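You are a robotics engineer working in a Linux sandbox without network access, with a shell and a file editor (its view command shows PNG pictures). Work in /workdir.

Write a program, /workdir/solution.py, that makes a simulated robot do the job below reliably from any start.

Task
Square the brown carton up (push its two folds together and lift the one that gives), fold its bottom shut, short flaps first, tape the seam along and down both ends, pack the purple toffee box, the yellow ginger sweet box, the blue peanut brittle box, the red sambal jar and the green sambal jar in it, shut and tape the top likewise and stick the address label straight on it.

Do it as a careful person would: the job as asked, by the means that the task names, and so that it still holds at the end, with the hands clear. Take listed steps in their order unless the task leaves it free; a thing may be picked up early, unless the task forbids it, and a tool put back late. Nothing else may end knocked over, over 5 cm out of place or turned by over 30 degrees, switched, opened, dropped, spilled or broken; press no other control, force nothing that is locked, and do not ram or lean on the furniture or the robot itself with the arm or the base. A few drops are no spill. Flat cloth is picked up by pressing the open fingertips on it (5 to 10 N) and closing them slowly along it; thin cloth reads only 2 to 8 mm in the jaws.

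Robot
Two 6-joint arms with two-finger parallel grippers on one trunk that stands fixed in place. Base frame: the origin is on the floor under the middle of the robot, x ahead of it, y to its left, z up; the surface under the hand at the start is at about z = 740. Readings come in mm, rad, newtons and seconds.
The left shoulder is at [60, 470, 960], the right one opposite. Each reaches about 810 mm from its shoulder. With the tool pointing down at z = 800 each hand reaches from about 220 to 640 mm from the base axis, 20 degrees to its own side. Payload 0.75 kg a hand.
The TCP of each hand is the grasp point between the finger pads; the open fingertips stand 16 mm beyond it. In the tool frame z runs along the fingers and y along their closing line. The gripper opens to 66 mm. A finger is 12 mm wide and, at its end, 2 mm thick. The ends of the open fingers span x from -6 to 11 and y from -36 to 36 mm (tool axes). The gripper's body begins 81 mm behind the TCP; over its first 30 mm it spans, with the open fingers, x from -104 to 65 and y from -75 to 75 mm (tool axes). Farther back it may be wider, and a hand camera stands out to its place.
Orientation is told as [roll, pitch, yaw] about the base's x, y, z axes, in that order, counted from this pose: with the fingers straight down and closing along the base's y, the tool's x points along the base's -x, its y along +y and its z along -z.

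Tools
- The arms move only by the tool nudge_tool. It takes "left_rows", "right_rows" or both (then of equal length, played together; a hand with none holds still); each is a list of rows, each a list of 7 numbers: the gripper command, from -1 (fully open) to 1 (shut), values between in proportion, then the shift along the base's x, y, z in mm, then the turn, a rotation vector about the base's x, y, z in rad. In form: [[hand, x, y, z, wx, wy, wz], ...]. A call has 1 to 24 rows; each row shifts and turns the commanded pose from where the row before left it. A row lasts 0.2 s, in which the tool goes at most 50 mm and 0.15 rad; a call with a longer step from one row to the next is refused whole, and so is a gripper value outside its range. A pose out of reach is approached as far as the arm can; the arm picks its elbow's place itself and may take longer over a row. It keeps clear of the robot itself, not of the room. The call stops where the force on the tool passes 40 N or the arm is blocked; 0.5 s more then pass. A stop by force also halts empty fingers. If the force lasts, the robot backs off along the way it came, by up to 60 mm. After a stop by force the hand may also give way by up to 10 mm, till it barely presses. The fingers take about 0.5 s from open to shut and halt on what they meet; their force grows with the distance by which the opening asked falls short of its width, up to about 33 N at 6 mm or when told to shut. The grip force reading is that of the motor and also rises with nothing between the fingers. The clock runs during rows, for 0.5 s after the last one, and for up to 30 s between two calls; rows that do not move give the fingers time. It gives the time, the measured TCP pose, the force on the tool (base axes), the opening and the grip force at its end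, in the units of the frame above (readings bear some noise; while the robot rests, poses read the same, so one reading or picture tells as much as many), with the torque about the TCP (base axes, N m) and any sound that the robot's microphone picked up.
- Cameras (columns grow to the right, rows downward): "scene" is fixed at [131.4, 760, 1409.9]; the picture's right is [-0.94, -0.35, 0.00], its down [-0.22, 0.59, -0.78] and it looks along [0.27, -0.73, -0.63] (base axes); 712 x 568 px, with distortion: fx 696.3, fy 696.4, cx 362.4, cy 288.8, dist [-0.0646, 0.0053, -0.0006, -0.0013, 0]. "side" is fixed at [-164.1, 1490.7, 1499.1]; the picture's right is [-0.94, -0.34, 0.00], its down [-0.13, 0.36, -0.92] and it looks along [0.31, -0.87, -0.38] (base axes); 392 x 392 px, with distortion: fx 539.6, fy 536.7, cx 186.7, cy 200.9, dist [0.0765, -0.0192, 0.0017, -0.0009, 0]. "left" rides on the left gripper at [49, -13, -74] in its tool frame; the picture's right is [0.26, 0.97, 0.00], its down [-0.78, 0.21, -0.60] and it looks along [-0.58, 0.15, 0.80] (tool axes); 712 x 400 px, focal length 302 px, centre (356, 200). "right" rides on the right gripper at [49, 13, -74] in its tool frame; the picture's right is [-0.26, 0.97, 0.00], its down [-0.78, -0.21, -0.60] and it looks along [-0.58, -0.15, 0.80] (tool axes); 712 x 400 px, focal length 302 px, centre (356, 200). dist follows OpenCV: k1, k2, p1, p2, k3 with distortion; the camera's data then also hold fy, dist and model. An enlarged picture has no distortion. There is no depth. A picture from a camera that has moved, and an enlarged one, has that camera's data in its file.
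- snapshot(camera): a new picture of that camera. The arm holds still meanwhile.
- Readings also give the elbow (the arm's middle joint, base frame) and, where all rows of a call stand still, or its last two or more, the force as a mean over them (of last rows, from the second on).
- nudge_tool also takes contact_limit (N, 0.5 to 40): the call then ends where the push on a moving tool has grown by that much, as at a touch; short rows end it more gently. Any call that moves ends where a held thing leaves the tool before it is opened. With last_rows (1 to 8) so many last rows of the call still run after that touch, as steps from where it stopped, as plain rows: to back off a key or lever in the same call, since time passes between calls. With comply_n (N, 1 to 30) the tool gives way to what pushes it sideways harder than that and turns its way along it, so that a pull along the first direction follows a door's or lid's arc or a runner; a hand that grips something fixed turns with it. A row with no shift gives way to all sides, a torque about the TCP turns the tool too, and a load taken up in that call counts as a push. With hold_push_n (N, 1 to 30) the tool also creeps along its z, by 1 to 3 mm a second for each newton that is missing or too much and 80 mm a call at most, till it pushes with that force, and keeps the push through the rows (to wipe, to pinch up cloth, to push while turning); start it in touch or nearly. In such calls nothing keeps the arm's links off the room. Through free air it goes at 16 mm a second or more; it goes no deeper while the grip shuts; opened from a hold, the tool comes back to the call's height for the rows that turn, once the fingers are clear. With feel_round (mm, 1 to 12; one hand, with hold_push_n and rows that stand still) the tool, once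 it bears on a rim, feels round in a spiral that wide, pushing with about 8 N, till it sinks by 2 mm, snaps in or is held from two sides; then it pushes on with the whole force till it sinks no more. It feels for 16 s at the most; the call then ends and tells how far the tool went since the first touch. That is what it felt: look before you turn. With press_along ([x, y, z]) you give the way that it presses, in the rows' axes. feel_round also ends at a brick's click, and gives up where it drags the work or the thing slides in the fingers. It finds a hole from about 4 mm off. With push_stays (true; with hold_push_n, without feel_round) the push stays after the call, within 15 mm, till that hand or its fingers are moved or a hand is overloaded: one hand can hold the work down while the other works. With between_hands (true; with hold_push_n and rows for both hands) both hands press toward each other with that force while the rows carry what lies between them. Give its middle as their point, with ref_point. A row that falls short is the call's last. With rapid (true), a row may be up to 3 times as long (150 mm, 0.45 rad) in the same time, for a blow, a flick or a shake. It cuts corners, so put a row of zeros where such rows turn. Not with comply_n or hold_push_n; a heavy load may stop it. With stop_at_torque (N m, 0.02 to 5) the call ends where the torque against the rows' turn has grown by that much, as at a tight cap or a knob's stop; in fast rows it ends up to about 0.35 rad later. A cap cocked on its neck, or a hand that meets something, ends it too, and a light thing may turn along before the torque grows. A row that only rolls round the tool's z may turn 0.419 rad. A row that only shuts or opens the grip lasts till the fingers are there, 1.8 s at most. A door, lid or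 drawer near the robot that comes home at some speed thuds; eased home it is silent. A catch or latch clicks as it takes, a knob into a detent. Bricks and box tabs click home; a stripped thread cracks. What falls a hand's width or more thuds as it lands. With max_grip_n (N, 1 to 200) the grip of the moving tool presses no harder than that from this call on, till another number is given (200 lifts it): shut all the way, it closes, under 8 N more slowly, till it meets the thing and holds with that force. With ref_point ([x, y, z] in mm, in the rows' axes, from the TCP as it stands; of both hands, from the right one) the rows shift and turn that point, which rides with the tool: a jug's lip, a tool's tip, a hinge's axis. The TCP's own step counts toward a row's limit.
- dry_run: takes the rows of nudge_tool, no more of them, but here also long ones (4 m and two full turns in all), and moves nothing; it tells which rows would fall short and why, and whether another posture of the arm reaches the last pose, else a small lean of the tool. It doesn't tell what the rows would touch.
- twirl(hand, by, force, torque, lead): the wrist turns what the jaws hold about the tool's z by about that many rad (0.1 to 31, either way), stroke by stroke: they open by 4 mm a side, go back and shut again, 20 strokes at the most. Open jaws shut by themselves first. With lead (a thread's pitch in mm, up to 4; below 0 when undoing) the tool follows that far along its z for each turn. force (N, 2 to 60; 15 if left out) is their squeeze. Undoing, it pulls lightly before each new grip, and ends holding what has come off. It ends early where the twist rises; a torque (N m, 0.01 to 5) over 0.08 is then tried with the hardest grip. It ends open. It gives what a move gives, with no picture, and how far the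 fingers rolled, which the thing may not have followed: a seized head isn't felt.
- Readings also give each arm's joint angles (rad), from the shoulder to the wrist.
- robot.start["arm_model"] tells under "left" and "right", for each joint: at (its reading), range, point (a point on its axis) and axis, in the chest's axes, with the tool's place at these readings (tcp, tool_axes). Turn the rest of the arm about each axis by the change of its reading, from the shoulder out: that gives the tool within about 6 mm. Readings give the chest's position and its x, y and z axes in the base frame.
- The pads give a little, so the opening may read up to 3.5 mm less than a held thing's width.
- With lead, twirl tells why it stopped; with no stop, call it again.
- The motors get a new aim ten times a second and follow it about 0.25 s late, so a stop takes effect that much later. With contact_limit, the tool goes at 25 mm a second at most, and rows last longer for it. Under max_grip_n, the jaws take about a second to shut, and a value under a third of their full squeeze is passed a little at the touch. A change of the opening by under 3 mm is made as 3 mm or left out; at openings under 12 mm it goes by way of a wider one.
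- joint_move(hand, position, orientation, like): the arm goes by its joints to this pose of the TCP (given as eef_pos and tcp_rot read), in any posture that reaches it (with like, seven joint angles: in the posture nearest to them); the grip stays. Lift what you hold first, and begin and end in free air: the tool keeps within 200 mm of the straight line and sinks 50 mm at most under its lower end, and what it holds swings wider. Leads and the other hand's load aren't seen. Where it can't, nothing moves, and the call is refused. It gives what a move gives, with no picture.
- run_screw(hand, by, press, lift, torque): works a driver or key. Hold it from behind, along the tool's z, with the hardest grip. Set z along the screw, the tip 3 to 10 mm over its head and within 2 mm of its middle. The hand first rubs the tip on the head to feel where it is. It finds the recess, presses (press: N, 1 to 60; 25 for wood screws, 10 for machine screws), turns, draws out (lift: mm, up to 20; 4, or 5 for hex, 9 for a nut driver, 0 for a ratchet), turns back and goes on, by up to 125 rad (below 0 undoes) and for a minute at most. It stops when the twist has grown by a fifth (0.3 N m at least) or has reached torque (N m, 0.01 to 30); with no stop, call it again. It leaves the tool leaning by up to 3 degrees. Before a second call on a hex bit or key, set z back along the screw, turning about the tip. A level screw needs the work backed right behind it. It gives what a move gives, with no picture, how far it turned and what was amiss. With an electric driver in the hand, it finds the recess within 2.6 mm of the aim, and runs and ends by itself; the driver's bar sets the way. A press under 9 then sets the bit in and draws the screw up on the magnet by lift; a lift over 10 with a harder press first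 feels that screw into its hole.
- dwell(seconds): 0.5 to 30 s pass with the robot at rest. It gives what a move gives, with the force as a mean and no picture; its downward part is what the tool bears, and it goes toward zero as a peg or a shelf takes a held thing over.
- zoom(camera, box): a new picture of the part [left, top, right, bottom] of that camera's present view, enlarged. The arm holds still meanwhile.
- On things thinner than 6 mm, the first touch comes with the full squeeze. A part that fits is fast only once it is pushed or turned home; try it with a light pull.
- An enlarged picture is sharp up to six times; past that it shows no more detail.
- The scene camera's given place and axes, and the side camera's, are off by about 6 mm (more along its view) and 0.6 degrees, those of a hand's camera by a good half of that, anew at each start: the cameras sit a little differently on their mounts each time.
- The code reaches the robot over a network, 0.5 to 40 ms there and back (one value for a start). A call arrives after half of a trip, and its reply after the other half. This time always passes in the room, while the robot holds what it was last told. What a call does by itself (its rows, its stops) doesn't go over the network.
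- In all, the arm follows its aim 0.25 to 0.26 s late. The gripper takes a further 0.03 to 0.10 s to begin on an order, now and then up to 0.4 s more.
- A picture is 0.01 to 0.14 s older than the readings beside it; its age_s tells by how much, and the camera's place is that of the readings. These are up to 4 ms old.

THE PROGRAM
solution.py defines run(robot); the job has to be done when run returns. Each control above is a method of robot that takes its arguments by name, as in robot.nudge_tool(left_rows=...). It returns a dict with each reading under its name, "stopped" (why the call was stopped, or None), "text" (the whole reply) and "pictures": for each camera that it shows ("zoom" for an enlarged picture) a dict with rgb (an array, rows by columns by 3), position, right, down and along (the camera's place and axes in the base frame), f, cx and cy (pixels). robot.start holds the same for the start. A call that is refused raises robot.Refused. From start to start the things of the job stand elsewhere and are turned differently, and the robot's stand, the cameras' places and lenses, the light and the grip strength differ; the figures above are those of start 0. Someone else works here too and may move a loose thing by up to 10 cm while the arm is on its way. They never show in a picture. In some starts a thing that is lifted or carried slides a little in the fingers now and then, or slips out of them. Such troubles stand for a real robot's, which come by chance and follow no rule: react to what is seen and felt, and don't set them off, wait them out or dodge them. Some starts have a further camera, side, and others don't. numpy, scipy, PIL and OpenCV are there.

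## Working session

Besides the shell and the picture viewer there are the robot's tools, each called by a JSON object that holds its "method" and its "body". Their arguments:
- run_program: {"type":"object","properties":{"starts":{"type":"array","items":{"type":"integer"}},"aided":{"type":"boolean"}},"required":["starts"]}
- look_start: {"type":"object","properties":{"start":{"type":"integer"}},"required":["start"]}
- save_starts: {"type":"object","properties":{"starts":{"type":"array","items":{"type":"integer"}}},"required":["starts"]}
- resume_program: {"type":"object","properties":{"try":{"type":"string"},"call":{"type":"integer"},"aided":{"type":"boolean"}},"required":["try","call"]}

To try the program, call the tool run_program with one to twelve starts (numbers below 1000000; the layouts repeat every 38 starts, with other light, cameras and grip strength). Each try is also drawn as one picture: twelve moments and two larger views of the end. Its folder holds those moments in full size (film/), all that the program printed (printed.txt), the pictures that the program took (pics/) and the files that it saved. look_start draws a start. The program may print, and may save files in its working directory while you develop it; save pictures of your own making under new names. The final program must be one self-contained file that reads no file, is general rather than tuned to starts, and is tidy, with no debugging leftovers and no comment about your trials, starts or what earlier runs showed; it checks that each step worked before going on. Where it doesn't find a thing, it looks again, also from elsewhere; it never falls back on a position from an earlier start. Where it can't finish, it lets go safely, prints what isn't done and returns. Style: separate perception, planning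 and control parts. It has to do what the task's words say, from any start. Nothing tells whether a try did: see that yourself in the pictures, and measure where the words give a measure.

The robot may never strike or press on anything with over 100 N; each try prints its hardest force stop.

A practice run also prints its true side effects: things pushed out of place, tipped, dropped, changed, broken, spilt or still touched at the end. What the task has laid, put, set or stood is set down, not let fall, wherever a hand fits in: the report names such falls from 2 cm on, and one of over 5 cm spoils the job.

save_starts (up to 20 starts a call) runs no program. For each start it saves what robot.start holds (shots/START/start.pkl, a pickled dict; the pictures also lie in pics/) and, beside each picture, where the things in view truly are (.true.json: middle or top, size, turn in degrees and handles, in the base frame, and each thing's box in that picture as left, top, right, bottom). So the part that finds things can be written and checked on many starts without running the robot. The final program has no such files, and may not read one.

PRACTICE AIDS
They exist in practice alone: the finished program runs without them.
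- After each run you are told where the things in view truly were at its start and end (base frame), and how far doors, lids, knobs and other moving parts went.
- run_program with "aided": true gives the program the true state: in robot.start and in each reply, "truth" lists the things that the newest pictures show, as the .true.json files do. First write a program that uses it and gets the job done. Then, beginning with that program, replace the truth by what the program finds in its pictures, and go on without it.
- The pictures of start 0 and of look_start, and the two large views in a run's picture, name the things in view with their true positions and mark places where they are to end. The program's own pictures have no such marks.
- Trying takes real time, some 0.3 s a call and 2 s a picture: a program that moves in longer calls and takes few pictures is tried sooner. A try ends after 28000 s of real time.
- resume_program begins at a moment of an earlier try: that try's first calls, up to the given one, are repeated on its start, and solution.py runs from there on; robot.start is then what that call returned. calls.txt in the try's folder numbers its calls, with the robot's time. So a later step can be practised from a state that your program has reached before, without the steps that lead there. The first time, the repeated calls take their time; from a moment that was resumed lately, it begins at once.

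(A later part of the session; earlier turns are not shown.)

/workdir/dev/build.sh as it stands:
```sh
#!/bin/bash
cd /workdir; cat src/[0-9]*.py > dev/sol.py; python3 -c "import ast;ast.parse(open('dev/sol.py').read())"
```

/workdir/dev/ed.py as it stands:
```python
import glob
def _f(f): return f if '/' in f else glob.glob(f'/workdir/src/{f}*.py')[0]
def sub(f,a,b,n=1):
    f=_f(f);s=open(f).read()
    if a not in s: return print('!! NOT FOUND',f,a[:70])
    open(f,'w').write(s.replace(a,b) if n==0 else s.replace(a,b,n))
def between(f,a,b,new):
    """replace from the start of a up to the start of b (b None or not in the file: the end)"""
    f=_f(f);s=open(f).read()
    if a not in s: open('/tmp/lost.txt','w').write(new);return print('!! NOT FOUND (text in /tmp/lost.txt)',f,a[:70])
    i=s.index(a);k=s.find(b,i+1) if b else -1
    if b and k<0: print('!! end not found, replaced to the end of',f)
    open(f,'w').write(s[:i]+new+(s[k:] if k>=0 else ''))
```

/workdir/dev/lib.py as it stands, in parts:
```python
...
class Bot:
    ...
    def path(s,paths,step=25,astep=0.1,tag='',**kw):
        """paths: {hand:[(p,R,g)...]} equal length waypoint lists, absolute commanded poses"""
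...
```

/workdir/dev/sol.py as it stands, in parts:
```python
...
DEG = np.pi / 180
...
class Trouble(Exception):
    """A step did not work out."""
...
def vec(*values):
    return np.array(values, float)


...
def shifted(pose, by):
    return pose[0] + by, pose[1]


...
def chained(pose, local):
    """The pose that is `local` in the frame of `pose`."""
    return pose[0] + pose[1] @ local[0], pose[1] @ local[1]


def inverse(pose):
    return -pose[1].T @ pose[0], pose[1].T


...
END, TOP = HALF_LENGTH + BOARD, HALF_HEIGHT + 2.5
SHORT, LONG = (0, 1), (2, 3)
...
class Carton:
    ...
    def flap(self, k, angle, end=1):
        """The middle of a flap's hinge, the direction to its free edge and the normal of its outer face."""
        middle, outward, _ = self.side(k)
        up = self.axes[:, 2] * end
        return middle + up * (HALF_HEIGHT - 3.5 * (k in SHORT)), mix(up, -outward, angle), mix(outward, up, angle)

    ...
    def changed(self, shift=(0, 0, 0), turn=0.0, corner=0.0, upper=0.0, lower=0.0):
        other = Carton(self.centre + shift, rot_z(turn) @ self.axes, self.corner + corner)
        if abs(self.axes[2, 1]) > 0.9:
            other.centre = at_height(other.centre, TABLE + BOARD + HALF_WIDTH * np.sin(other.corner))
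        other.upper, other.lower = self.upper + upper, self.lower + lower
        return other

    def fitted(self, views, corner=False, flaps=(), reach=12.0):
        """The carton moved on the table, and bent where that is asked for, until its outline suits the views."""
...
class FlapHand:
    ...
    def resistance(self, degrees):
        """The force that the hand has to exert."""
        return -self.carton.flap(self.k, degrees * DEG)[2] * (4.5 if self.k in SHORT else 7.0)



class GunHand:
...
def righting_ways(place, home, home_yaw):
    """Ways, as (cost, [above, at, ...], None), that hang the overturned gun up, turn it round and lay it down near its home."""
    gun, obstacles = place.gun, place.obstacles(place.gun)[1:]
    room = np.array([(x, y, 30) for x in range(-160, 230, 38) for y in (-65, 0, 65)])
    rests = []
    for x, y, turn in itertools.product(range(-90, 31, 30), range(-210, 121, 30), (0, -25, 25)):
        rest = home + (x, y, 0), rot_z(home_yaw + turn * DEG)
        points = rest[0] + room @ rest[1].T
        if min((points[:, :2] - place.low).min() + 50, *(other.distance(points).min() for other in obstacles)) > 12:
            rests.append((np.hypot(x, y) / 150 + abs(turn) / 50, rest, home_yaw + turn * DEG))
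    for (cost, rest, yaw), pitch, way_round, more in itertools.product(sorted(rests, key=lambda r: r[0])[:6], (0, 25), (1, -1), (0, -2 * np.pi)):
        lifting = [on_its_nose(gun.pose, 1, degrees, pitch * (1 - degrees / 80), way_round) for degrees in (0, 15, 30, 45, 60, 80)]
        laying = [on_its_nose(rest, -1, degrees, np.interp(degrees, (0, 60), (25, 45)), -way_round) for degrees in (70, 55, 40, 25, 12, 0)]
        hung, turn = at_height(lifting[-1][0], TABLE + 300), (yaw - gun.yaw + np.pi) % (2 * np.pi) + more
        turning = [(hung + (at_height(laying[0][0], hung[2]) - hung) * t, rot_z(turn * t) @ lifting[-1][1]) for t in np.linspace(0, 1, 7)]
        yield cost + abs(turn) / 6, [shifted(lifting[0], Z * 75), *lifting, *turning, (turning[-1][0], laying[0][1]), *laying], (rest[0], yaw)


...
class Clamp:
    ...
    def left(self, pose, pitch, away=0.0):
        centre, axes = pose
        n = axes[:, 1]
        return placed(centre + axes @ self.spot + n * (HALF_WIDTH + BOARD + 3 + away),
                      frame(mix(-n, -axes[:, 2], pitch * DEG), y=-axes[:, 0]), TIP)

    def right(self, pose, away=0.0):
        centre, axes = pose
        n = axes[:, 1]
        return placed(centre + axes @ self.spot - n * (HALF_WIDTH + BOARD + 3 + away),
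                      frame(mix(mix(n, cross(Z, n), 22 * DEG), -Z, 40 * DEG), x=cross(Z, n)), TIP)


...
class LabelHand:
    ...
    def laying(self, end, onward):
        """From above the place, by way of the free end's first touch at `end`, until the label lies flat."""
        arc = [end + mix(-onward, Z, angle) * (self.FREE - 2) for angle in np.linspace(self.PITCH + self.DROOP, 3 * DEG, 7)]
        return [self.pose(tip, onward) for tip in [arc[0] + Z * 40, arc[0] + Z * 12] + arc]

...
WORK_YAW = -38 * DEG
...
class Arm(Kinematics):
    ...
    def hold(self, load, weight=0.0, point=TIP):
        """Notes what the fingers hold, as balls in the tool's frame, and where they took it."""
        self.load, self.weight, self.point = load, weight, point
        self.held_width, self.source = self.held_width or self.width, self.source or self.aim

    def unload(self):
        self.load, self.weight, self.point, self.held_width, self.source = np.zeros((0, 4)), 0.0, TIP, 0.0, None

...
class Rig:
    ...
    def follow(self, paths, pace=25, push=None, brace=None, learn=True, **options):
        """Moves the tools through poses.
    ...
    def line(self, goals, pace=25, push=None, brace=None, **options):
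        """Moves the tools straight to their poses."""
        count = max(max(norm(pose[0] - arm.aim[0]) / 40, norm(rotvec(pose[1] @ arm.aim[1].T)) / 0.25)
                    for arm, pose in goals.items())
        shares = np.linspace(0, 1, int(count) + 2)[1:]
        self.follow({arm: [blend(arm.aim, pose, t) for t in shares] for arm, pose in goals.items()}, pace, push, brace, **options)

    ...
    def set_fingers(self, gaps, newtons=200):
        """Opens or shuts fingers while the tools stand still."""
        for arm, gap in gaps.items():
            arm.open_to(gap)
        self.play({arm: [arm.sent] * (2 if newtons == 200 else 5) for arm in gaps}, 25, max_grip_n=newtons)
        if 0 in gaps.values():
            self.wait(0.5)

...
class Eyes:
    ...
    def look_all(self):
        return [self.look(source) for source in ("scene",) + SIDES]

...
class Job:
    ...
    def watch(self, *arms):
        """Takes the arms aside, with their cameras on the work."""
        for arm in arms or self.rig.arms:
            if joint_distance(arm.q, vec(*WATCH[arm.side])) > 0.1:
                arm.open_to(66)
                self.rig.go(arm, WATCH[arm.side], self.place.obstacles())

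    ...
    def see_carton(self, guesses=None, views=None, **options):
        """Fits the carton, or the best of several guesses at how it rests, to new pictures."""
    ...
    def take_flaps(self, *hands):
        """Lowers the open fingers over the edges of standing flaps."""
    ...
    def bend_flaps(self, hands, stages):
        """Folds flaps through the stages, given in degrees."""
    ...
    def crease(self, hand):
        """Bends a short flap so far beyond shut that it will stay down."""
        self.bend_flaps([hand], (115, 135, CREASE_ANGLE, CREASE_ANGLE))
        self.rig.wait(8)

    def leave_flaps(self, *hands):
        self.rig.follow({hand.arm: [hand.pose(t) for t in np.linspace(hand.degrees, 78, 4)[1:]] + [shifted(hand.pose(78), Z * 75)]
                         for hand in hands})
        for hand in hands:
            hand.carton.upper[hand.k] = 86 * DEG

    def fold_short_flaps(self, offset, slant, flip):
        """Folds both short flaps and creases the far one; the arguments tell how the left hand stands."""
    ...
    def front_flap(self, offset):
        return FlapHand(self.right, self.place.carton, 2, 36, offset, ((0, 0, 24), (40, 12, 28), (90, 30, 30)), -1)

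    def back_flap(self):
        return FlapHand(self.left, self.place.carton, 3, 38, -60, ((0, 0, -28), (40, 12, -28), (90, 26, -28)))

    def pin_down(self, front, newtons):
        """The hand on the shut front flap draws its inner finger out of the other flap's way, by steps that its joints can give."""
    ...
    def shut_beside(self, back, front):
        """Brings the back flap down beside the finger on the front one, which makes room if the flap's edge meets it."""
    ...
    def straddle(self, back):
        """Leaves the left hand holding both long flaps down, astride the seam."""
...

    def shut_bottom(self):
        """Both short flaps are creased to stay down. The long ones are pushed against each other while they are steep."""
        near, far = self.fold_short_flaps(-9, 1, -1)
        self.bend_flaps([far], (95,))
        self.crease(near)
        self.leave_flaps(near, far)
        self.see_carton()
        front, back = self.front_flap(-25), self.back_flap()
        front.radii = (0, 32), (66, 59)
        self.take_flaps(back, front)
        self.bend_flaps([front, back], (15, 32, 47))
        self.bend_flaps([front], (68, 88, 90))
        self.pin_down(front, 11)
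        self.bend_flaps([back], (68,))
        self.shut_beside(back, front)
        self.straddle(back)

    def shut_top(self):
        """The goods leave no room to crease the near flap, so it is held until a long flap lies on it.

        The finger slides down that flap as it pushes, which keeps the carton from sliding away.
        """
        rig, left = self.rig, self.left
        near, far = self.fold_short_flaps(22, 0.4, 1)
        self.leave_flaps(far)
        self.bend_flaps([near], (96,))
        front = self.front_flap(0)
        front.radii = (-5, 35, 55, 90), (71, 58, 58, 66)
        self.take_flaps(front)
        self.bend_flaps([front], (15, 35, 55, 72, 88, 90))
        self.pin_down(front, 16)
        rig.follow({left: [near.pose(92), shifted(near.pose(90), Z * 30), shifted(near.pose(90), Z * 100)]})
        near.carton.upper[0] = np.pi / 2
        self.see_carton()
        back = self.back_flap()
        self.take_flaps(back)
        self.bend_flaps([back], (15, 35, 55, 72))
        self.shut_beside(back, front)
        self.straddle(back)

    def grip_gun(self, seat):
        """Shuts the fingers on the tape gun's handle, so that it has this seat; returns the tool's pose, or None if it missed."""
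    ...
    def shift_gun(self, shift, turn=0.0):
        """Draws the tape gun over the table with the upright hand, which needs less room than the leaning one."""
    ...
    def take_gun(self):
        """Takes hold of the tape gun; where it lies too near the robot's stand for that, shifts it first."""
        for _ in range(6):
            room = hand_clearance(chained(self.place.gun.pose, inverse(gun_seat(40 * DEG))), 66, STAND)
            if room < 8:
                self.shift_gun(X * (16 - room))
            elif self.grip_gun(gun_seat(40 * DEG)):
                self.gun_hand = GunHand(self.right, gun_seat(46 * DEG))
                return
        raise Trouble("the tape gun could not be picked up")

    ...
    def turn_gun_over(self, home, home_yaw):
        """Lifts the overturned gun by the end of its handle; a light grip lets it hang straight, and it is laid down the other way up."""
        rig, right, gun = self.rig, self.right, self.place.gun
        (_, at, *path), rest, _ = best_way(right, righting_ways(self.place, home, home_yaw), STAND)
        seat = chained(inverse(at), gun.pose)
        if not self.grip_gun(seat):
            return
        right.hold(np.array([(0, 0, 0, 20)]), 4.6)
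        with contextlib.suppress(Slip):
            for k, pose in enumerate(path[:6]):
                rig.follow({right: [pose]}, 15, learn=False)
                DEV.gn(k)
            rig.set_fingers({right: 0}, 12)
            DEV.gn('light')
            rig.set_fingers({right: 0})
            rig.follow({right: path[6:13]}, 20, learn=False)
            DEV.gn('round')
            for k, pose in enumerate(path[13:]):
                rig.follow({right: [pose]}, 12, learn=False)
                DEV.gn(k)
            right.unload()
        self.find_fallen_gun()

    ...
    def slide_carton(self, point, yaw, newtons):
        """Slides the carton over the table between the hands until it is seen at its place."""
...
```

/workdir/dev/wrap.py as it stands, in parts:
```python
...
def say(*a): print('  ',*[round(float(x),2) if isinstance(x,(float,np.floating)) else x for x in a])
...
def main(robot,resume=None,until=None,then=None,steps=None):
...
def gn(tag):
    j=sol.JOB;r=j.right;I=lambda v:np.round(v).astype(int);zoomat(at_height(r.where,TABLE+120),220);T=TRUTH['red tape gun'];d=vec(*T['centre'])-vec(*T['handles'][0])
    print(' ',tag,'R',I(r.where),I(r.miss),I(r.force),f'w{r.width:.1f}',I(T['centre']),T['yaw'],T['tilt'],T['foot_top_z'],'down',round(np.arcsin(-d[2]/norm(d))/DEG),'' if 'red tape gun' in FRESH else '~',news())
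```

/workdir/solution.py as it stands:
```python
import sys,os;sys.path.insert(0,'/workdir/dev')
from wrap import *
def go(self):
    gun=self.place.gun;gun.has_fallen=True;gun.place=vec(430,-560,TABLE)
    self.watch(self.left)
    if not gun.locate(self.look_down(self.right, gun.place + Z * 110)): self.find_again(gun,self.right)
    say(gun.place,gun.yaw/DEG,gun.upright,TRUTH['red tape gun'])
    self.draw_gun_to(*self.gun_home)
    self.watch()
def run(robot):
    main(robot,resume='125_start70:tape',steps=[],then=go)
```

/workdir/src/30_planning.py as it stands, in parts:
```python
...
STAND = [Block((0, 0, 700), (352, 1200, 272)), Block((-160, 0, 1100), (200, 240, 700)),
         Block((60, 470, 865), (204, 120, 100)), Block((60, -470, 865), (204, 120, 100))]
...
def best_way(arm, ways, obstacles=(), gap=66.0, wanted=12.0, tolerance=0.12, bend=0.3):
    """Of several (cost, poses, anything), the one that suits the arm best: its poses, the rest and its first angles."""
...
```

```bash
cd /workdir && cat src/50_job.py && cat src/44_taping.py && cat dev/wrap.py | head -150
```

```text
# ======================================================================================================
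# The job
# ======================================================================================================

SURVEY = {
    "left": [(0.43, 0.65, 1.09, 0.42, 1.88, -0.8), (0.24, 0.58, 1.38, 0.85, 1.26, -1.88),
             (0.37, -0.12, 2.52, 1.39, 0.67, -2.5), (0.28, 0.44, 1.28, -0.42, 1.88, -1.8),
             (-0.39, 0.96, 0.56, 0.21, 1.84, -1.31), (-0.2, 0.06, 1.66, -0.09, 1.92, -0.56),
             (0.52, 0.78, 0.75, 0.38, 1.66, 1.66), (0.43, 0.77, 0.84, 0.93, 1.58, 1.64),
             (0.0, -0.9, 2.45, 0.07, 0.91, 2.57), (-0.07, -0.55, 2.46, 0.75, 0.51, 2.19),
             (0.39, -0.23, 2.13, 0.57, 0.56, 2.75), (0.06, 0.39, 1.3, 0.02, 1.09, 2.82)],
    "right": [(0.2, 0.13, 1.73, 0.06, 1.49, 0.39), (0.12, -0.08, 1.97, 0.56, 1.02, 0.96),
              (0.03, -0.85, 2.76, 0.71, 0.55, 2.04), (0.48, 0.68, 1.35, 1.06, 1.67, 1.21),
              (-0.44, 0.03, 1.95, 0.97, 1.19, 0.71), (-1.15, -0.11, 2.55, 0.98, 1.14, 1.01),
              (0.3, 0.31, 1.86, 0.87, 1.42, -0.21), (0.38, 0.65, 0.92, 0.62, 1.62, -0.51),
              (0.37, 0.7, 0.9, 0.41, 1.63, -0.8), (0.27, 0.93, 0.77, 0.59, 1.83, -2.13),
              (0.32, 0.39, 1.35, -0.65, 1.81, -1.86), (-0.46, 0.28, 2.0, 1.13, 0.97, -1.9)]}
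UNSEEN = [Block((760, 55, 800), (300, 480, 200)), Block((800, 55, 900), (260, 480, 240)),
          Block((500, 0, 770), (700, 1500, 100))]
WATCH = {"left": (0.05, -0.05, 1.61, 0.36, 1.64, -1.68), "right": (0.0, -0.21, 1.78, 0.27, 1.62, -1.53)}
BLANK_PLACE, BLANK_YAW = vec(395, 15, TABLE), -np.pi / 2
WORK_ZONES = [Block((390, 0, TABLE), (400, 560, 400)), Block((395, 280, TABLE), (150, 130, 400))]
PACK_PLACE, PACK_YAW = vec(370, 70, TABLE), 0.0
GOODS_GRIP, CARRYING_PACE = 14, 25
CREASE_ANGLE = 148


class Job:
    def __init__(self, robot):
        self.rig = Rig(robot)
        self.eyes = Eyes(self.rig)
        self.left, self.right = self.rig.arms
        self.place = Workplace()
        self.work = self.gun_home = self.gun_hand = self.label_hand = None

    def watch(self, *arms):
        """Takes the arms aside, with their cameras on the work."""
        for arm in arms or self.rig.arms:
            if joint_distance(arm.q, vec(*WATCH[arm.side])) > 0.1:
                arm.open_to(66)
                self.rig.go(arm, WATCH[arm.side], self.place.obstacles())

    def sweep(self, order):
        """Pictures from the postures of the survey."""
        views = []
        for k in order:
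            self.rig.swing({arm: [vec(*SURVEY[arm.side][k])] for arm in self.rig.arms})
            self.rig.wait(0.5)
            views += [self.eyes.look(side) for side in SIDES + ("scene",) * (k % 4 == 2)]
        return views

    def survey(self):
        """Looks over the table, calibrates the arms and finds everything."""
        place, order = self.place, range(len(SURVEY["left"]))
        for arm in self.rig.arms:
            arm.open_to(66)
            self.rig.go(arm, SURVEY[arm.side][0], [TABLE_BLOCK] + STAND + UNSEEN)
        views = self.sweep(order)
        points = self.eyes.calibrate(views)
        place.low, place.high = find_table(views)
        missing = place.find(views, place.things)
        if missing:
            missing = place.find(self.sweep(reversed(order)), missing)
        if missing:
            raise Trouble("not found: " + ", ".join(thing.name for thing in missing))
        place.note_clutter(points, views)
        self.see_label()
        self.work = choose_work_place(place)
        DEV.say('work', self.work, place.low, place.high)

    def look_down(self, arm, point):
        """Pictures of a point from the arm's camera close above it, and from the fixed one."""
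        arm.open_to(66)
        obstacles = self.place.obstacles()
        self.rig.go(arm, best_way(arm, viewing_ways(arm, point), obstacles, wanted=30)[2], obstacles)
        self.rig.wait(0.5)
        return [self.eyes.look(arm.side), self.eyes.look("scene")]

    def see_label(self):
        label = self.place.label
        for _ in range(3):
            before = label.place
            if not label.locate(self.look_down(self.right, label.place + Z * label.size[2])):
                self.find_again(label, self.right)
            DEV.say('label', label.place, label.yaw / DEG, label.found)
            if norm(label.place - before) < 25:
                return

    def find_again(self, thing, arm):
        """Looks for a thing that is not where it was, from higher up and then all over the table."""
        self.watch(arm)
        views = self.eyes.look_all()
        if thing.locate(views):
            return
        for q in SURVEY[arm.side]:
            if arm_clearance(arm, vec(*q), self.place.obstacles()) > 30:
                self.rig.go(arm, q, self.place.obstacles())
                views.append(self.eyes.look(arm.side))
        thing.level = TABLE
        if self.place.find(views, [thing]):
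            raise Trouble("the " + thing.name + " was lost")

    def inspect(self, thing):
        """Looks closely, with the nearer hand, at how a piece of goods has come to rest."""
        arm = min(self.rig.arms, key=lambda arm: norm(thing.place - arm.shoulder) + 40 * arm.sign)
        carton = self.place.carton
        self.watch(self.rig.other(arm))
        for _ in range(3):
            before, thing.level = thing.place, self.place.level_at(thing.place)
            if thing.level != FLOOR and thing.examine(self.look_down(arm, thing.place + Z * 30)):
                if norm(flat(thing.place - before)) < 20:
                    break
            elif carton and carton.holds(thing, self.look_down(arm, carton.centre + Z * 60)[0]):
                thing.place = at_height(carton.centre, FLOOR)
                break
            else:
                thing.level = TABLE
                thing.tumble()
                self.find_again(thing, arm)
        DEV.pk('seen', thing)

    def after_slip(self, thing, arm):
        """Takes the empty hand up and finds what has slipped out of it."""
        thing.place, thing.level = at_height(arm.where, TABLE), TABLE
        thing.tumble()
        arm.open_to(66)
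        self.rig.line({arm: shifted(arm.now, Z * 60)})
        self.rig.wait(3)
        DEV.pk('slip', thing)
        self.inspect(thing)

    def pick(self, thing, arm, ways):
        """Lifts a piece of goods by one of `ways(thing)`; returns its pose in the tool's frame, or None if it wasn't there."""
        rig = self.rig
        arm.open_to(66)
        (_, at), _, q = best_way(arm, ways(thing), self.place.around(thing))
        rig.go(arm, q, self.place.obstacles(), 20)
        rig.settle(arm, within=4, tries=1)
        before, yaw = thing.place, thing.yaw
        if not thing.locate([self.eyes.look(arm.side)]):
            self.find_again(thing, arm)
            return self.inspect(thing)
        if norm(thing.place - before) > 15 or abs(thing.yaw - yaw) > 12 * DEG:
            return None
        at = min((poses[1] for _, poses, _ in ways(thing)), key=lambda pose: norm(pose[1] - at[1]))
        rig.line({arm: shifted(at, Z * 45)})
        rig.settle(arm, within=2.5, tries=2)
        rig.line({arm: at}, 15)
        if arm.miss[2] > -9:
            rig.settle(arm, within=3, tries=1)
            rig.set_fingers({arm: 0}, GOODS_GRIP)
        if not thing.fits(arm.width):
            rig.set_fingers({arm: 66})
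            rig.line({arm: shifted(at, Z * 84)})
            return self.inspect(thing)
        p, axes = arm.now
        yaw = thing.yaw + wrap(np.arctan2(-axes[0, 1], axes[1, 1]) - thing.yaw, np.pi)
        origin, own = axes.T @ (thing.place - p) * (1, 0, 1), axes.T @ rot_z(yaw)
        spread = np.linspace(-1, 1, 3)[:, None] * (thing.size[0] - thing.size[1]) / 2 * own[:, 0]
        arm.hold(np.c_[origin + own[:, 2] * thing.size[2] / 2 + spread, [thing.size[1] * 0.6] * 3])
        rig.line({arm: shifted(at, Z * 84)}, 20)
        return origin, own

    def set_down(self, thing, arm, held, places, level=TABLE):
        """Carries what the hand holds to the first of the places (cost, point, yaw) that suits."""
        rig, (origin, axes) = self.rig, held
        turns = np.arange(8) * np.pi / 4 if thing.round else (0,) if thing.lies else (0, np.pi)
        ways = [(cost, [shifted(pose, Z * 84), pose], (point, yaw)) for cost, point, yaw in places[:25] for turn in turns
                for pose in [placed(at_height(point, level), rot_z(yaw + turn) @ axes.T, origin)]]
        (_, at), (point, yaw), q = best_way(arm, ways, self.place.around(thing), tolerance=0.02)
        rig.go(arm, q, self.place.obstacles(thing), 8, CARRYING_PACE)
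        rig.line({arm: shifted(at, Z * 20)})
        rig.line({arm: at}, 10)
        rig.settle(arm, within=3, tries=1)
        arm.unload()
        rig.set_fingers({arm: 66})
        thing.place, thing.yaw, thing.level = at_height(point, level), yaw, level
        rig.line({arm: shifted(at, Z * 84)}, 35)

    def draw_nearer(self, thing):
        """Draws a thing that no hand can get round over the table, with the fingertips on its top."""
        rig = self.rig
        arm = min(rig.arms, key=lambda arm: norm(thing.place - arm.shoulder) + 25 * arm.sign)
        self.inspect(thing)
        self.watch(rig.other(arm))
        (_, on, nearer), _, q = best_way(arm, drawing_ways(arm, thing), self.place.around(thing), 0)
        arm.open_to(0)
        rig.go(arm, q, self.place.obstacles(), 15)
        rig.line({arm: shifted(on, Z * 10)})
        rig.settle(arm, within=3, tries=2)
        rig.follow({arm: [on]}, 10, learn=False)
        rig.press({arm: (-Z, 5)}, 2)
        for share in (0.3, 0.65, 1.0):
            rig.follow({arm: [blend(on, nearer, share)]}, 6, {arm: (-Z, 5)})
        rig.line({arm: shifted(nearer, Z * 70)}, 15)
        thing.place = thing.place + nearer[0] - on[0]
        self.inspect(thing)

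    def set_aside(self, thing):
        """Does the next move toward parking a piece of goods upright within the left hand's reach.

        What only the right hand reaches, it first lays on the flat carton.
        """
        place, left = self.place, self.left
        choices = [(left, raising_ways)] * thing.lies + [(left, grasp_ways)] + [(self.right, grasp_ways)] * (place.carton is None)
        for arm, ways in choices:
            if can_reach(arm, ways(thing), place.around(thing)):
                break
        else:
            return self.draw_nearer(thing)
        self.watch(self.rig.other(arm))
        try:
            held = self.pick(thing, arm, ways)
            if held and ways is raising_ways:
                held = chained(held, (vec(-30, 0, 25.5), rot_y(np.pi / 2)))
                thing.stand()
            if held and arm is left:
                self.set_down(thing, arm, held, parking_places(thing, place, arm.shoulder, WORK_ZONES))
            elif held:
                places = [(0, vec(place.blank.place[0], 10, TABLE), yaw * DEG) for yaw in (135, -45)]
                self.set_down(thing, arm, held, places, TABLE + 13)
        except Slip:
            self.after_slip(thing, arm)

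    def clear_room(self):
        """Sets aside what lies where the carton is worked on."""
        goods = self.place.goods
        for _ in range(24):
            todo = [thing for thing in goods if in_the_way(thing, WORK_ZONES) < -2 or thing.level > TABLE or thing.lies]
            if not todo:
                return self.clear_gun()
            self.set_aside(max(todo, key=lambda t: (t.level, min(in_the_way(t, [o.block()]) for o in goods if o is not t) > 25, t.place[1])))
        raise Trouble("the goods could not be set aside")

    def clear_gun(self):
        """Shifts the tape gun if it lies where the flat carton or the hand at its right fold will be."""
        for _ in range(4):
            shift = way_out_for_gun(self.place)
            if norm(shift) < 15:
                return
            self.shift_gun(shift)
        raise Trouble("the tape gun could not be moved out of the way")

    def place_blank(self):
        """Brings the flat carton to where it can be squared up."""
        blank = self.place.blank
        for _ in range(5):
            self.watch()
            if not blank.locate(self.eyes.look_all()):
                self.find_again(blank, self.right)
            yaw = BLANK_YAW + wrap(blank.yaw - BLANK_YAW, np.pi)
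            if norm(blank.place - BLANK_PLACE) < 20 and abs(yaw - BLANK_YAW) < 5 * DEG:
                return
            with contextlib.suppress(Touch):
                self.drag_blank([(blank.place + (BLANK_PLACE - blank.place) * t, yaw + (BLANK_YAW - yaw) * t ** 2)
                                 for t in np.linspace(0, 1, 7)])
            self.rig.line({arm: shifted(arm.aim, Z * 80) for arm in self.rig.arms})
        raise Trouble("the flat carton could not be put in place")

    def drag_blank(self, track):
        """Drags the flat carton along a track with the fingertips of both hands."""
        rig, paths = self.rig, {}
        for arm in rig.arms:
            (_, *paths[arm]), _, q = best_way(arm, dragging_ways(arm, track), STAND, 0, 20, bend=0.5)
            arm.open_to(0)
            rig.go(arm, q, self.place.obstacles(), 20)
        rig.line({arm: shifted(paths[arm][0], Z * 8) for arm in rig.arms})
        push = {arm: (-Z, 10) for arm in rig.arms}
        rig.follow({arm: paths[arm][:1] for arm in rig.arms})
        rig.press(push)
        for part in (slice(1, 3), slice(3, 5), slice(5, 7), slice(6, 7)):
            rig.follow({arm: paths[arm][part] for arm in rig.arms}, 15, push)
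        self.place.blank.place, self.place.blank.yaw = track[-1]
def press_beside_seam(rig, carton):
    rig.line({rig.left: shifted(anchor_pose(carton), Z * 12)})
    rig.line({rig.left: anchor_pose(carton)}, 10)
    rig.press({rig.left: (-Z, Taping.HOLD)}, 2)


class Taping:
    """One pass of the tape gun: up the far wall (face 1), along the top (0) and down the near wall (-1).

    The left hand holds the carton down, and so also tells when it slides. A spot is (along, up, tilt of the gun).
    """

    HOLD, WALL, OVER = 17, END + ROLLER_RADIUS, TOP + ROLLER_RADIUS

    def __init__(self, rig, carton, hand, bare):
        self.rig, self.carton, self.hand, self.bare = rig, carton, hand, bare
        self.held_at = rig.left.where

    def move(self, spots, pace, push=None, learn=False):
        """Returns where the roller has got to in the carton's frame."""
        left, right, carton = self.rig.left, self.rig.right, self.carton
        carton.centre, self.held_at = carton.centre + flat(left.where - self.held_at), left.where
        self.rig.follow({right: [self.hand.rolling(carton, *spot) for spot in spots]}, pace, push and {right: push}, learn=learn)
        DEV.tp(spots[-1] + (push[1] * 10 if push else 0,))
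        return (right.where - carton.centre) @ carton.axes

    def back_up(self, face):
        """The left hand leans against the push that is to come."""
        left = self.rig.left
        self.rig.follow({left: [left.aim]}, push={left: (-Z, self.HOLD)}, brace={left: self.carton.axes[:, 0] * face * 3.5}, learn=False)

    def on_top(self, stops, newtons=6.0):
        for along in stops:
            spot = along, self.OVER, np.interp(along, (-112, 25, 110), (46, 12, -4))
            if self.move([spot], 7, (-Z, newtons), True)[2] < self.OVER - 15:
                raise Astray("the roller has run off the top")

    def on_wall(self, face, heights, tilt):
        """Where the wall is bare, it is pressed harder until tape is heard to come off the roll."""
        rig, inward, before = self.rig, -self.carton.axes[:, 0] * face, self.rig.heard.count("rip")
        rig.right.depth = 2.0

        def press(up, newtons):
            if self.move([(face * self.WALL, up, tilt)], 7, (inward, newtons), True)[0] * face < self.WALL - 32:
                raise Astray("the roller has run off the wall")

        press(heights[0], 3.5)
        for count, up in enumerate(heights[1:-1], 1):
            for newtons in (4.0, 4.8, 5.5, 6.2, 7.0):
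                press(up, newtons)
                if newtons > 5 and face not in self.bare or rig.heard.count("rip") >= before + count:
                    break
            rig.right.effort = min(rig.right.effort, 0.0)
        press(heights[-1], 2.5)

    def run(self):
        rig, left = self.rig, self.rig.left
        self.back_up(1)
        rig.line({rig.right: self.hand.rolling(self.carton, self.WALL + 14, 2, -18)}, 15)
        rig.settle(rig.right, within=3, tries=2)
        self.on_wall(1, (2, 13, 38, 44), -19)
        self.move([(self.WALL, self.OVER + 4, -12)], 7, (-self.carton.axes[:, 0], 0.5))
        for more in (5, 10, 16):
            if self.move([(END - 20, self.OVER + more, -5)], 10)[0] < END - 10:
                break
        self.back_up(0)
        self.on_top([END - 21], 4.0)
        self.on_top([END - 17, END - 17, 80, 45])
        if left.width > 10:
            rig.follow({left: [left.aim]})
            rig.line({left: shifted(left.aim, Z * 25)}, 10)
            left.open_to(0)
            press_beside_seam(rig, self.carton)
            self.held_at = left.where
        self.on_top([20, -8, -40, -75, -98, -111])
        self.move([(-END - 8, self.OVER, 50)], 7, (-Z, 4.0))
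        for more in (2, 7, 13):
            if self.move([(-self.WALL - more, TOP + 4, 53), (-self.WALL - more, TOP - 8, 56)], 10)[2] < TOP - 2:
                break
        self.back_up(-1)
        self.on_wall(-1, (44, 37, 13, 2), 58)
        self.move([(-155, 4, 50), (-185, 10, 35), (-215, 25, 22), (-235, 55, 12), (-240, 110, 10)], 10)
        rig.follow({left: [left.now, shifted(left.now, Z * 20), shifted(left.now, Z * 60 + self.carton.axes[:, 1] * 30)]}, 15, learn=False)

    def lift(self):
        """Takes the gun off the carton, wherever it is."""
        right, carton = self.rig.right, self.carton
        along = (right.where - carton.centre) @ carton.axes[:, 0]
        away = shifted(right.now, carton.axes[:, 0] * 30 * np.sign(along) * (abs(along) > 90))
        self.rig.follow({right: [away, shifted(away, Z * (carton.centre[2] + 110 - right.where[2]))]}, 12, learn=False)


"""development wrapper: counts calls, keeps the truth, pickles the job after each step"""
import sys,pickle,time,traceback,glob
import sol
from sol import *
np.set_printoptions(precision=1,suppress=True,linewidth=170)
GIVEUP=True;TRUTH={};FRESH=set()
class Proxy:
    def __init__(s,r,n=0): s._r=r;s.n=n;s.start=r.start;s.Refused=r.Refused;s.t=r.start.get('time',0);s.note(r.start)
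    def note(s,o):
        if 'truth' in o:
            FRESH.clear()
            for t in o['truth']: TRUTH[t['name']]=t;FRESH.add(t['name'])
        s.t=o.get('time',s.t);return o
    def __getattr__(s,k):
        f=getattr(s._r,k)
        def g(**kw):
            s.n+=1;o=s.note(f(**kw))
            ex=[l for l in o['text'].split('\n') if 'reach' in l or 'short' in l or l.startswith('heard') and 'rip' not in l]
            if o.get('stopped') or ex: print(f'  [{s.n}]',o.get('stopped') or '',' / '.join(ex)[:200])
            return o
        return g
REC=[]
_take=Rig.take
def take(self,reply):
    _take(self,reply)
    for a in self.arms:
        if a.sent is not None: REC.append((a.side,a.sent.copy(),a.q.copy(),a.force.copy(),np.array(reply[a.side+'_wrist_torque'])))
        if a.sent is not None and not reply.get('stopped'):
            lag=norm(a.read_pose(a.sent)[0]-a.read_pose(a.q)[0])
            if lag>72 and not getattr(a,"idle",0): print(f'  LAG {a.side} {lag:.0f}')
Rig.take=take
def save(job,name):
    pickle.dump(REC,open('rec.pkl','wb'))
    r=job.rig.robot;held=[o for o in vars(job).values() if getattr(o,'robot',None) is r]
    for o in held: o.robot=None
    pickle.dump((job,r.n,TRUTH),open(f'st_{name}.pkl','wb'))
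    for o in held: o.robot=r
def load(spec):
    run,name=spec.split(':');return pickle.load(open(glob.glob(f'/workdir/runs/{run}*/st_{name}.pkl')[0],'rb'))
def tcarton():
    T=TRUTH;c=T.get('brown carton')
    if not c: return ''
    g=lambda n:(f"{T['brown carton '+n]['now']:.0f}" if 'brown carton '+n in T else '?')+('' if 'brown carton '+n in FRESH else '~')
    return f"T{[int(x) for x in c['centre']]} {c['yaw']:.0f}/{c['tilt']} w{g('left wall')},{g('right wall')} B "+' '.join(g(a+' bottom flap') for a in ('left','right','front','back'))+' T '+' '.join(g(a+' top flap') for a in ('left','right','front','back'))
def tthings(job):
    o=''
    for t in job.place.goods+[job.place.blank]:
        n=t.name if 'flat' not in t.name else 'brown carton';T=TRUTH.get(n)
        if T: o+=f" {n[:4]}{t.place[:2].round()}{(t.place-vec(*T['centre'])-(heading(T['yaw']*DEG)*85 if 'brown' in n else 0))[:2].round()}{'' if n in FRESH else '~'}"
    return o.replace('.','')
def wall():
    w=[(TRUTH[n]['now'] if 'back' not in n else 180-TRUTH[n]['now']) for n in ('brown carton left wall','brown carton right wall','brown carton back wall') if n in FRESH]
    return w[0] if w else -1
def found(t,p,s):
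    t.found=(round(float(p)),round(float(s),2))
    if 'gun' in t.name: print('   gunfound',t.found)
def peek():
    sol.JOB.rig.robot.snapshot(camera='scene')
def sq(tag,val,miss):
    j=sol.JOB;I=lambda v:np.round(v).astype(int)
    if tag in 'lawe': peek()
    c=TRUTH['brown carton'];print(tag,val,'R',I(j.right.where),miss,I(j.right.force),'L',I(j.left.where),I(j.left.force),f"th{wall():.0f} t{c['tilt']}",I(c['centre']),c['yaw'])
def mcarton(c=None):
    c=c or sol.JOB.place.carton;I=lambda v:np.round(v).astype(int)
    return f'M{I(c.centre)} yaw{c.yaw/DEG:.0f} cor{c.corner/DEG:.0f} up{I(c.upper/DEG)} lo{I(c.lower/DEG)} sh{getattr(c,"share",0):.2f}'
def seen():
    print('  ',mcarton(),'|',tcarton())
def local(arm):
    c=sol.JOB.place.carton;I=lambda v:np.round(v).astype(int);return f"{arm.side[0].upper()}{I((arm.where-c.centre)@c.axes)}m{I(arm.miss@c.axes)}F{I(arm.force@c.axes)}"
def fl(tag):
    j=sol.JOB;peek();print(' ',tag,local(j.left),local(j.right),tcarton())
def say(*a): print('  ',*[round(float(x),2) if isinstance(x,(float,np.floating)) else x for x in a])
def true_frame():
    c=TRUTH['brown carton'];m=sol.JOB.place.carton;yaw=m.yaw+wrap(c['yaw']*DEG-m.yaw,np.pi);R=rot_z(yaw);p=vec(*c['centre'])
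    return p+R[:,1]*85*np.sign((m.centre-p)@R[:,1]),R
def tp(tag):
    j=sol.JOB;peek();r=j.right;o=''
    if 'red tape gun' in FRESH:
        g=TRUTH['red tape gun'];C=vec(*g['centre']);G=r.now[1]@j.gun_hand.seat[1]
        G=rot(cross(G@unit([93.6,17,0]),unit(C-vec(*g['handles'][0]))))@G;p,R=true_frame()
        o=f"true{np.round((C+G@vec(141,-50,0)-p)@R).astype(int)} ax{np.round(G[:,2]@R/DEG).astype(int)[[0,2]]} t{np.arctan2(G[:,0]@R[:,0],-G[2,0])/DEG:.0f}"
    t=tcarton().split(' T ')[0]
    print(' ',np.round(tag).astype(int) if isinstance(tag,tuple) else tag,local(r).split('F')[0],'f',r.felt@j.place.carton.axes,o,f'w{r.width:.0f}',t.split(' w')[0],news())
HEARD=[0]
def news():
    h=sol.JOB.rig.heard;o=h[HEARD[0]:];HEARD[0]=len(h);return o.replace('heard:','')
def snap(*c):
    for x in c: sol.JOB.rig.robot.snapshot(camera=x)
def main(robot,resume=None,until=None,then=None,steps=None):
    sys.stdout=open('log.txt','w',buffering=1);t0=time.time();todo=[f.__name__ for f,_ in STEPS]
    if resume:
        job,n,T=load(resume);TRUTH.update(T);p=Proxy(robot,n)
        for o in vars(job).values():
            if hasattr(o,'robot'): o.robot=p
        for a in job.rig.arms: a.read(robot.start);a.held_width=getattr(a,'held_width',0);a.source=getattr(a,'source',None)
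        name=resume.split(':')[1]
        if not hasattr(job,'gun_home'): job.gun_home=None
        if type(job.place.gun) is Thing:
            o=job.place.gun;g=job.place.gun=Gun();g.place,g.yaw=o.place,o.yaw
            for t in job.place.goods: t.lookalike=g
        if not hasattr(job,'work'): job.work=WORK_PLACES[0]
        name={'place_blank':'clear_room'}.get(name,name)
        for g in getattr(job.place,'piece',{}).values(): g.colour=COLOURS.index(g.name.split()[0])
        if not hasattr(job.place,'piece'):
            G=make_goods();job.place.piece={g.name.split()[0]:g for g in G}
            for o in job.place.goods: g=job.place.piece[o.name.split()[0]];g.place,g.yaw,g.level=o.place,o.yaw,o.level
            job.place.goods=[job.place.piece[o.name.split()[0]] for o in job.place.goods]
        if job.place.label.place[0]>850: job.place.label.place=at_height(T['address label']['centre'],TABLE)
        if name in todo: todo=todo[todo.index(name)+1:]
    else: p=Proxy(robot);job=Job(p)
    if steps is not None: todo=steps
    sol.DEV=sys.modules[__name__];sol.JOB=job
    try:
        for name in todo:
            getattr(job,name)();save(job,name);print(f'== {name} call {p.n} sim {p.t:.0f} real {time.time()-t0:.0f}',tcarton())
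            if name==until: break
        if then: then(job);save(job,'then');print('== then',p.n)
    except Exception:
        import traceback as tb;e=sys.exc_info();print('FAIL',repr(e[1])[:160],'@',' > '.join(f'{f.name}:{f.lineno}' for f in tb.extract_tb(e[2])[1:]));save(job,'fail');print('== fail',p.n)
        for c in ('scene',): p.snapshot(camera=c);print(tcarton())
        if GIVEUP: job.give_up();print('gave up')
def zoom(half=150):
    j=sol.JOB;v=j.eyes.look('scene');px,d=v.project(j.place.carton.centre);h=half*v.focal[0]/d
    j.rig.robot.zoom(camera='scene',box=[int(x) for x in np.clip((px[0]-h*1.2,px[1]-h,px[0]+h*1.2,px[1]+h),0,(711,567,711,567))])
def cl(pose):
    j=sol.JOB;peek();T=TRUTH;I=lambda v:np.round(v).astype(int)
    f=[T[n] for n in FRESH if 'back' in n and 'flap' in n or 'front' in n and 'flap' in n];w=[T[n] for n in FRESH if 'wall' in n]
    if not f or not w or 'brown carton' not in FRESH: return print('  ?')
    s=vec(*f[0]['axis']);s*=np.sign(s@pose[1][:,0]);z=vec(*w[0]['axis']);z*=np.sign(z@pose[1][:,2]);R=frame(z,x=s);c=vec(*T['brown carton']['centre'])+R[:,1]*86.8
    p,A=j.left.now;tips=[(p+A@vec(2.5,k*34,16)-c)@R for k in (-1,1)]
    print('  err',I(c-pose[0]),'rot',I(rotvec(R@pose[1].T)@pose[1]/DEG),'L',I(tips[0]),I(tips[1]),'R',I((j.right.where-c)@R),'F',I(j.left.force),I(j.right.force))
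def pk(tag,thing):
    j=sol.JOB;snap('left' if tag=='out' else 'scene');T=TRUTH[thing.name];c=j.place.carton
    if tag in('slip','seen'): return print('  SLIP' if tag=='slip' else '  seen',thing.name,j.left.where if tag=='slip' else (thing.place,thing.size,round(thing.yaw/DEG)),T['centre'],T['yaw'],T['tilt'],thing.name in FRESH)
    I=lambda v:np.round(v).astype(int)
    print(' ',thing.name[:4],tag,local(j.left),f'w{j.left.width:.0f}',I((vec(*T['centre'])-c.centre)@c.axes),T['yaw'],T['tilt'],'' if thing.name in FRESH else '~',tcarton().split(' w')[0])

def zoomat(p,half=110,src='scene'):
    j=sol.JOB;v=j.eyes.look(src);px,d=v.project(p);h=half*v.focal[0]/d
    j.rig.robot.zoom(camera=src,box=[int(x) for x in np.clip((px[0]-h*1.2,px[1]-h,px[0]+h*1.2,px[1]+h),0,(711,567,711,567))])
def lb(tag):
    j=sol.JOB;r=j.right;I=lambda v:np.round(v).astype(int);zoomat(r.where+r.now[1][:,2]*30 if tag!='end' else j.place.carton.centre+Z*50);T=TRUTH['address label']
    print(' ',tag,'R',I(r.where),I(r.miss),I(r.force),f'w{r.width:.1f}',I(T['centre']),T['yaw'],T['tilt'],T['foot_top_z'],'' if 'address label' in FRESH else '~',I(TRUTH['label feeder']['centre']))
def wallzoom(k=-1):
    c=sol.JOB.place.carton;zoomat(c.at(110*k,0,35),70)
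def gn(tag):
    j=sol.JOB;r=j.right;I=lambda v:np.round(v).astype(int);zoomat(at_height(r.where,TABLE+120),220);T=TRUTH['red tape gun'];d=vec(*T['centre'])-vec(*T['handles'][0])
    print(' ',tag,'R',I(r.where),I(r.miss),I(r.force),f'w{r.width:.1f}',I(T['centre']),T['yaw'],T['tilt'],T['foot_top_z'],'down',round(np.arcsin(-d[2]/norm(d))/DEG),'' if 'red tape gun' in FRESH else '~',news())
```

```bash
cd /workdir/dev && cat > /tmp/e.py <<'EOF'
from ed import *
sub('32','for degrees in (70, 55, 40, 25, 12, 0)]','for degrees in (70, 55, 40, 25, 14, 7)]')
sub('32','''    """Ways, as (cost, [above, at, ...], None), that hang''','''    """Ways, as (cost, [above, at, ...], None), that hang''')
sub('32','(turning[-1][0], laying[0][1]), *laying], (rest[0], yaw)','(turning[-1][0], laying[0][1]), *laying], None')
sub('32','''        return -self.carton.flap(self.k, degrees * DEG)[2] * (4.5 if self.k in SHORT else 7.0)


''','''        return -self.carton.flap(self.k, degrees * DEG)[2] * (4.5 if self.k in SHORT else 7.0)

''')
sub('56','''(_, at, *path), rest, _ = best_way(right, righting_ways(self.place, home, home_yaw), STAND)
        seat = chained(inverse(at), gun.pose)
        if not self.grip_gun(seat):
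            return
        right.hold(np.array([(0, 0, 0, 20)]), 4.6)
        with contextlib.suppress(Slip):
            for k, pose in enumerate(path[:6]):
                rig.follow({right: [pose]}, 15, learn=False)
                DEV.gn(k)
            rig.set_fingers({right: 0}, 12)
            DEV.gn('light')
            rig.set_fingers({right: 0})
            rig.follow({right: path[6:13]}, 20, learn=False)
            DEV.gn('round')
            for k, pose in enumerate(path[13:]):
                rig.follow({right: [pose]}, 12, learn=False)
                DEV.gn(k)
            right.unload()
''','''_, at, *path = best_way(right, righting_ways(self.place, home, home_yaw), STAND)[0]
        if not self.grip_gun(chained(inverse(at), gun.pose)):
            return
        right.hold(np.array([(0, 0, 0, 20)]), 4.6)
        with contextlib.suppress(Slip):
            for pose in path[:6]:
                rig.follow({right: [pose]}, 15, learn=False)
            rig.set_fingers({right: 0}, 12)
            rig.set_fingers({right: 0})
            rig.follow({right: path[6:13]}, 20, learn=False)
            for pose in path[13:]:
                rig.follow({right: [pose]}, 12, learn=False)
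            right.unload()
''')
sub('56','''            if room < 8:
                self.shift_gun(X * (16 - room))''','''            if not self.place.gun.upright:
                self.turn_gun_over(*self.gun_home)
            elif room < 8:
                self.shift_gun(X * (16 - room))''')
sub('54','''        near, far = self.fold_short_flaps(-9, 1, -1)
        self.bend_flaps([far], (95,))
        self.crease(near)
        self.leave_flaps(near, far)
        self.see_carton()
        front, back = self.front_flap(-25), self.back_flap()
        front.radii = (0, 32), (66, 59)
        self.take_flaps(back, front)
        self.bend_flaps([front, back], (15, 32, 47))
        self.bend_flaps([front], (68, 88, 90))
        self.pin_down(front, 11)
        self.bend_flaps([back], (68,))
        self.shut_beside(back, front)
        self.straddle(back)
''','''        near, far = self.fold_short_flaps(-9, 1, -1)
        self.bend_flaps([far], (95,))
        self.crease(near)
        self.leave_flaps(near, far)
        self.see_carton()
        self.fold_long_flaps(11)
        self.make_sure_shut(11, 11)
''')
sub('54','''    def shut_bottom(self):
        """Both short flaps are creased to stay down. The long ones are pushed against each other while they are steep."""
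''','''    def fold_long_flaps(self, newtons):
        """The long flaps are pushed against each other while they are steep, so that the carton doesn't slide."""
        front, back = self.front_flap(-25), self.back_flap()
        front.radii = (0, 32), (66, 59)
        self.take_flaps(back, front)
        self.bend_flaps([front, back], [degrees for degrees in (15, 32, 47) if degrees > min(front.degrees, back.degrees)])
        self.bend_flaps([front], (68, 88, 90))
        self.pin_down(front, newtons)
        self.bend_flaps([back], (68,))
        self.shut_beside(back, front)
        self.straddle(back)

    def holds_seam(self):
        """Tells whether the left hand is seen and felt to hold the long flaps shut."""
        carton = self.place.carton.fitted(self.eyes.look_all(), flaps=LONG)
        _, across, up = (self.left.where - carton.centre) @ carton.axes
        DEV.say('seam held', carton.score, carton.upper / DEG, across, up, self.left.force[2])
        return carton.score > 0 and min(carton.upper) > 70 * DEG and abs(across) < 18 and up < TOP + 16 and self.left.force[2] > 4

    def make_sure_shut(self, pinning, squeezing):
        """If the carton has slid away or a long flap has sprung up, it is put back in place and these are folded again."""
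        for _ in range(3):
            if self.holds_seam():
                return
            self.rig.line({arm: shifted(arm.now, Z * 100) for arm in self.rig.arms}, 15)
            self.watch()
            ajar = self.place.carton.changed(upper=vec(0, 0, -50, -50) * DEG)
            self.see_carton([ajar.changed(turn=turn * DEG) for turn in (0, 30, -30)], flaps=LONG, reach=30)
            self.slide_carton(self.work, WORK_YAW, squeezing)
            self.see_carton(flaps=LONG)
            self.fold_long_flaps(pinning)
        raise Trouble("the long flaps do not stay shut")

    def shut_bottom(self):
        """Both short flaps are creased to stay down."""
''')
sub('54','''        self.bend_flaps([back], (15, 35, 55, 72))
        self.shut_beside(back, front)
        self.straddle(back)
''','''        self.bend_flaps([back], (15, 35, 55, 72))
        self.shut_beside(back, front)
        self.straddle(back)
        self.make_sure_shut(16, 15)
''')
EOF
PYTHONPATH=.:$PYTHONPATH python3 /tmp/e.py; cd ..; bash dev/build.sh; cat dev/r.sh; grep "^==" runs/125_start53/log.txt runs/125_start64/log.txt | cut -c1-100; ls runs | tail -16; sed -n 1,200p src/30_planning.py | grep -n "def best_way" -A 32
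```

```text
#!/bin/bash
# r.sh "run:step ..." [until]: solution.py resumes from the saved job of the same start
cat > /workdir/solution.py <<F
import sys,os;sys.path.insert(0,'/workdir/dev')
from wrap import *
def run(robot):
    s=os.getcwd().split('_')[-1];spec=[x for x in "$1".split() if glob.glob(f'/workdir/runs/{x.split(":")[0]}_{s}')]
    main(robot,resume=spec[0].replace(':',f'_{s}:') if spec else None,until="$2" or None)
F
bash /workdir/dev/build.sh
runs/125_start53/log.txt:== survey call 59 sim 76 real 148 T[392, -96, 742] -87/0 w2~,2 B 0~ -0 0~ 0
runs/125_start53/log.txt:== clear_room call 159 sim 223 real 316 T[392, -96, 742] -87/0 w2~,2 B 0~ -
runs/125_start53/log.txt:== square_up call 228 sim 301 real 434 T[393, -40, 742] -90/0 w90,90 B 0 0 
runs/125_start53/log.txt:== stand_up call 242 sim 327 real 464 T[347, -151, 876] -37/90 w87~,87 B 0 
runs/125_start53/log.txt:== shut_bottom call 317 sim 409 real 607 T[392, -241, 876] 2/90 w88,88~ B 8
runs/125_start53/log.txt:== fail 329
runs/125_start64/log.txt:== survey call 59 sim 78 real 157 T[465, 85, 742] -90/0 w2~,2 B 0~ -0 0~ 0 
runs/125_start64/log.txt:== clear_room call 84 sim 115 real 200 T[465, 85, 742] -90/0 w2,2~ B 0 -0~ 
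runs/125_start64/log.txt:== square_up call 156 sim 193 real 315 T[406, -29, 742] -91/0 w91,91 B -0 0
runs/125_start64/log.txt:== stand_up call 170 sim 218 real 348 T[348, -156, 876] -38/90 w87~,87 B 0 
runs/125_start64/log.txt:== shut_bottom call 240 sim 296 real 474 T[345, -170, 876] -36/90 w88,88~ B
runs/125_start64/log.txt:== tape call 389 sim 473 real 770 T[350, -166, 876] -35/90 w88,88 B 93 90 8
runs/125_start64/log.txt:== fail 545
123_start65
124_start65
125_start48
125_start50
125_start53
125_start64
125_start65
125_start66
125_start68
125_start69
125_start70
125_start71
125_start72
125_start75
126_start53
127_start70
128:def best_way(arm, ways, obstacles=(), gap=66.0, wanted=12.0, tolerance=0.12, bend=0.3):
129-    """Of several (cost, poses, anything), the one that suits the arm best: its poses, the rest and its first angles."""
130-    rated = []
131-    for cost, poses, extra in ways:
132-        clear = min(hand_clearance(pose, gap, obstacles) for pose in poses) if obstacles else wanted
133-        if clear > -6:
134-            rated.append((cost + max(0.0, wanted - clear) / 8, poses, extra))
135-    best = (np.inf, None)
136-    for cost, poses, extra in sorted(rated, key=lambda way: way[0]):
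137-        if cost >= best[0]:
138-            break
139-        q, strain = posture_for(arm, poses, tolerance, bend)
140-        if q is not None:
141-            total = cost + strain + 0.1 * joint_distance(q, arm.q) + 0.2 * max(0.0, abs(q[3]) - 1.2)
142-            if total < best[0] and arm_clearance(arm, q, STAND) > -3:
143-                best = (total, (poses, extra, q))
144-    if best[1] is None:
145-        raise Trouble("no way for the hand to get there")
146-    return best[1]
147-
148-
149-def leaning(yaw, lean):
150-    """Tool axes with x toward the yaw, and the fingers leaning from straight down toward it."""
151-    return frame(mix(-Z, heading(yaw), lean), x=heading(yaw))
152-
153-
154-def viewing_ways(arm, point):
155-    """Poses, as (cost, [pose], None), from which the arm's camera looks down on a point between the open fingers."""
156-    outward = unit(flat(point - arm.shoulder))
157-    for lean, turn, distance in itertools.product((0, 20, 35, 50, 65), range(0, 360, 45), (130, 190, 250)):
158-        pose = placed(point, frame(mix(-Z, outward, lean * DEG), x=rot_z(turn * DEG) @ outward), vec(-25, 0, distance))
159-        yield 3 + 3 * unit(pose[1] @ (-74, 0, distance + 74))[2] + (distance - 130) / 60, [pose], None
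160-
```

```bash
cd /workdir && grep "^== bring_back" runs/125_start*/log.txt | cut -c1-70; cat > solution.py <<'EOF'
import sys,os;sys.path.insert(0,'/workdir/dev')
from wrap import *
_h=Job.holds_seam;N=[0]
def h(self):
    r=_h(self);N[0]+=1;print('holds ->',r);return r and N[0]>1
Job.holds_seam=h
def run(robot):
    s=os.getcwd().split('_')[-1]
    if s=='start53': main(robot,resume='125_start53:stand_up',steps=['shut_bottom'])
    else: main(robot,resume=f'125_{s}:bring_back',steps=['shut_top'])
EOF
```

```text
runs/125_start48/log.txt:== bring_back call 530 sim 720 real 1090 T[35
runs/125_start50/log.txt:== bring_back call 558 sim 784 real 1191 T[35
runs/125_start65/log.txt:== bring_back call 553 sim 743 real 1107 T[35
runs/125_start66/log.txt:== bring_back call 519 sim 724 real 1127 T[34
runs/125_start68/log.txt:== bring_back call 551 sim 747 real 1140 T[35
runs/125_start69/log.txt:== bring_back call 521 sim 700 real 1080 T[34
runs/125_start70/log.txt:== bring_back call 577 sim 789 real 1223 T[35
runs/125_start72/log.txt:== bring_back call 505 sim 681 real 1048 T[32
runs/125_start75/log.txt:== bring_back call 575 sim 796 real 1228 T[35
```

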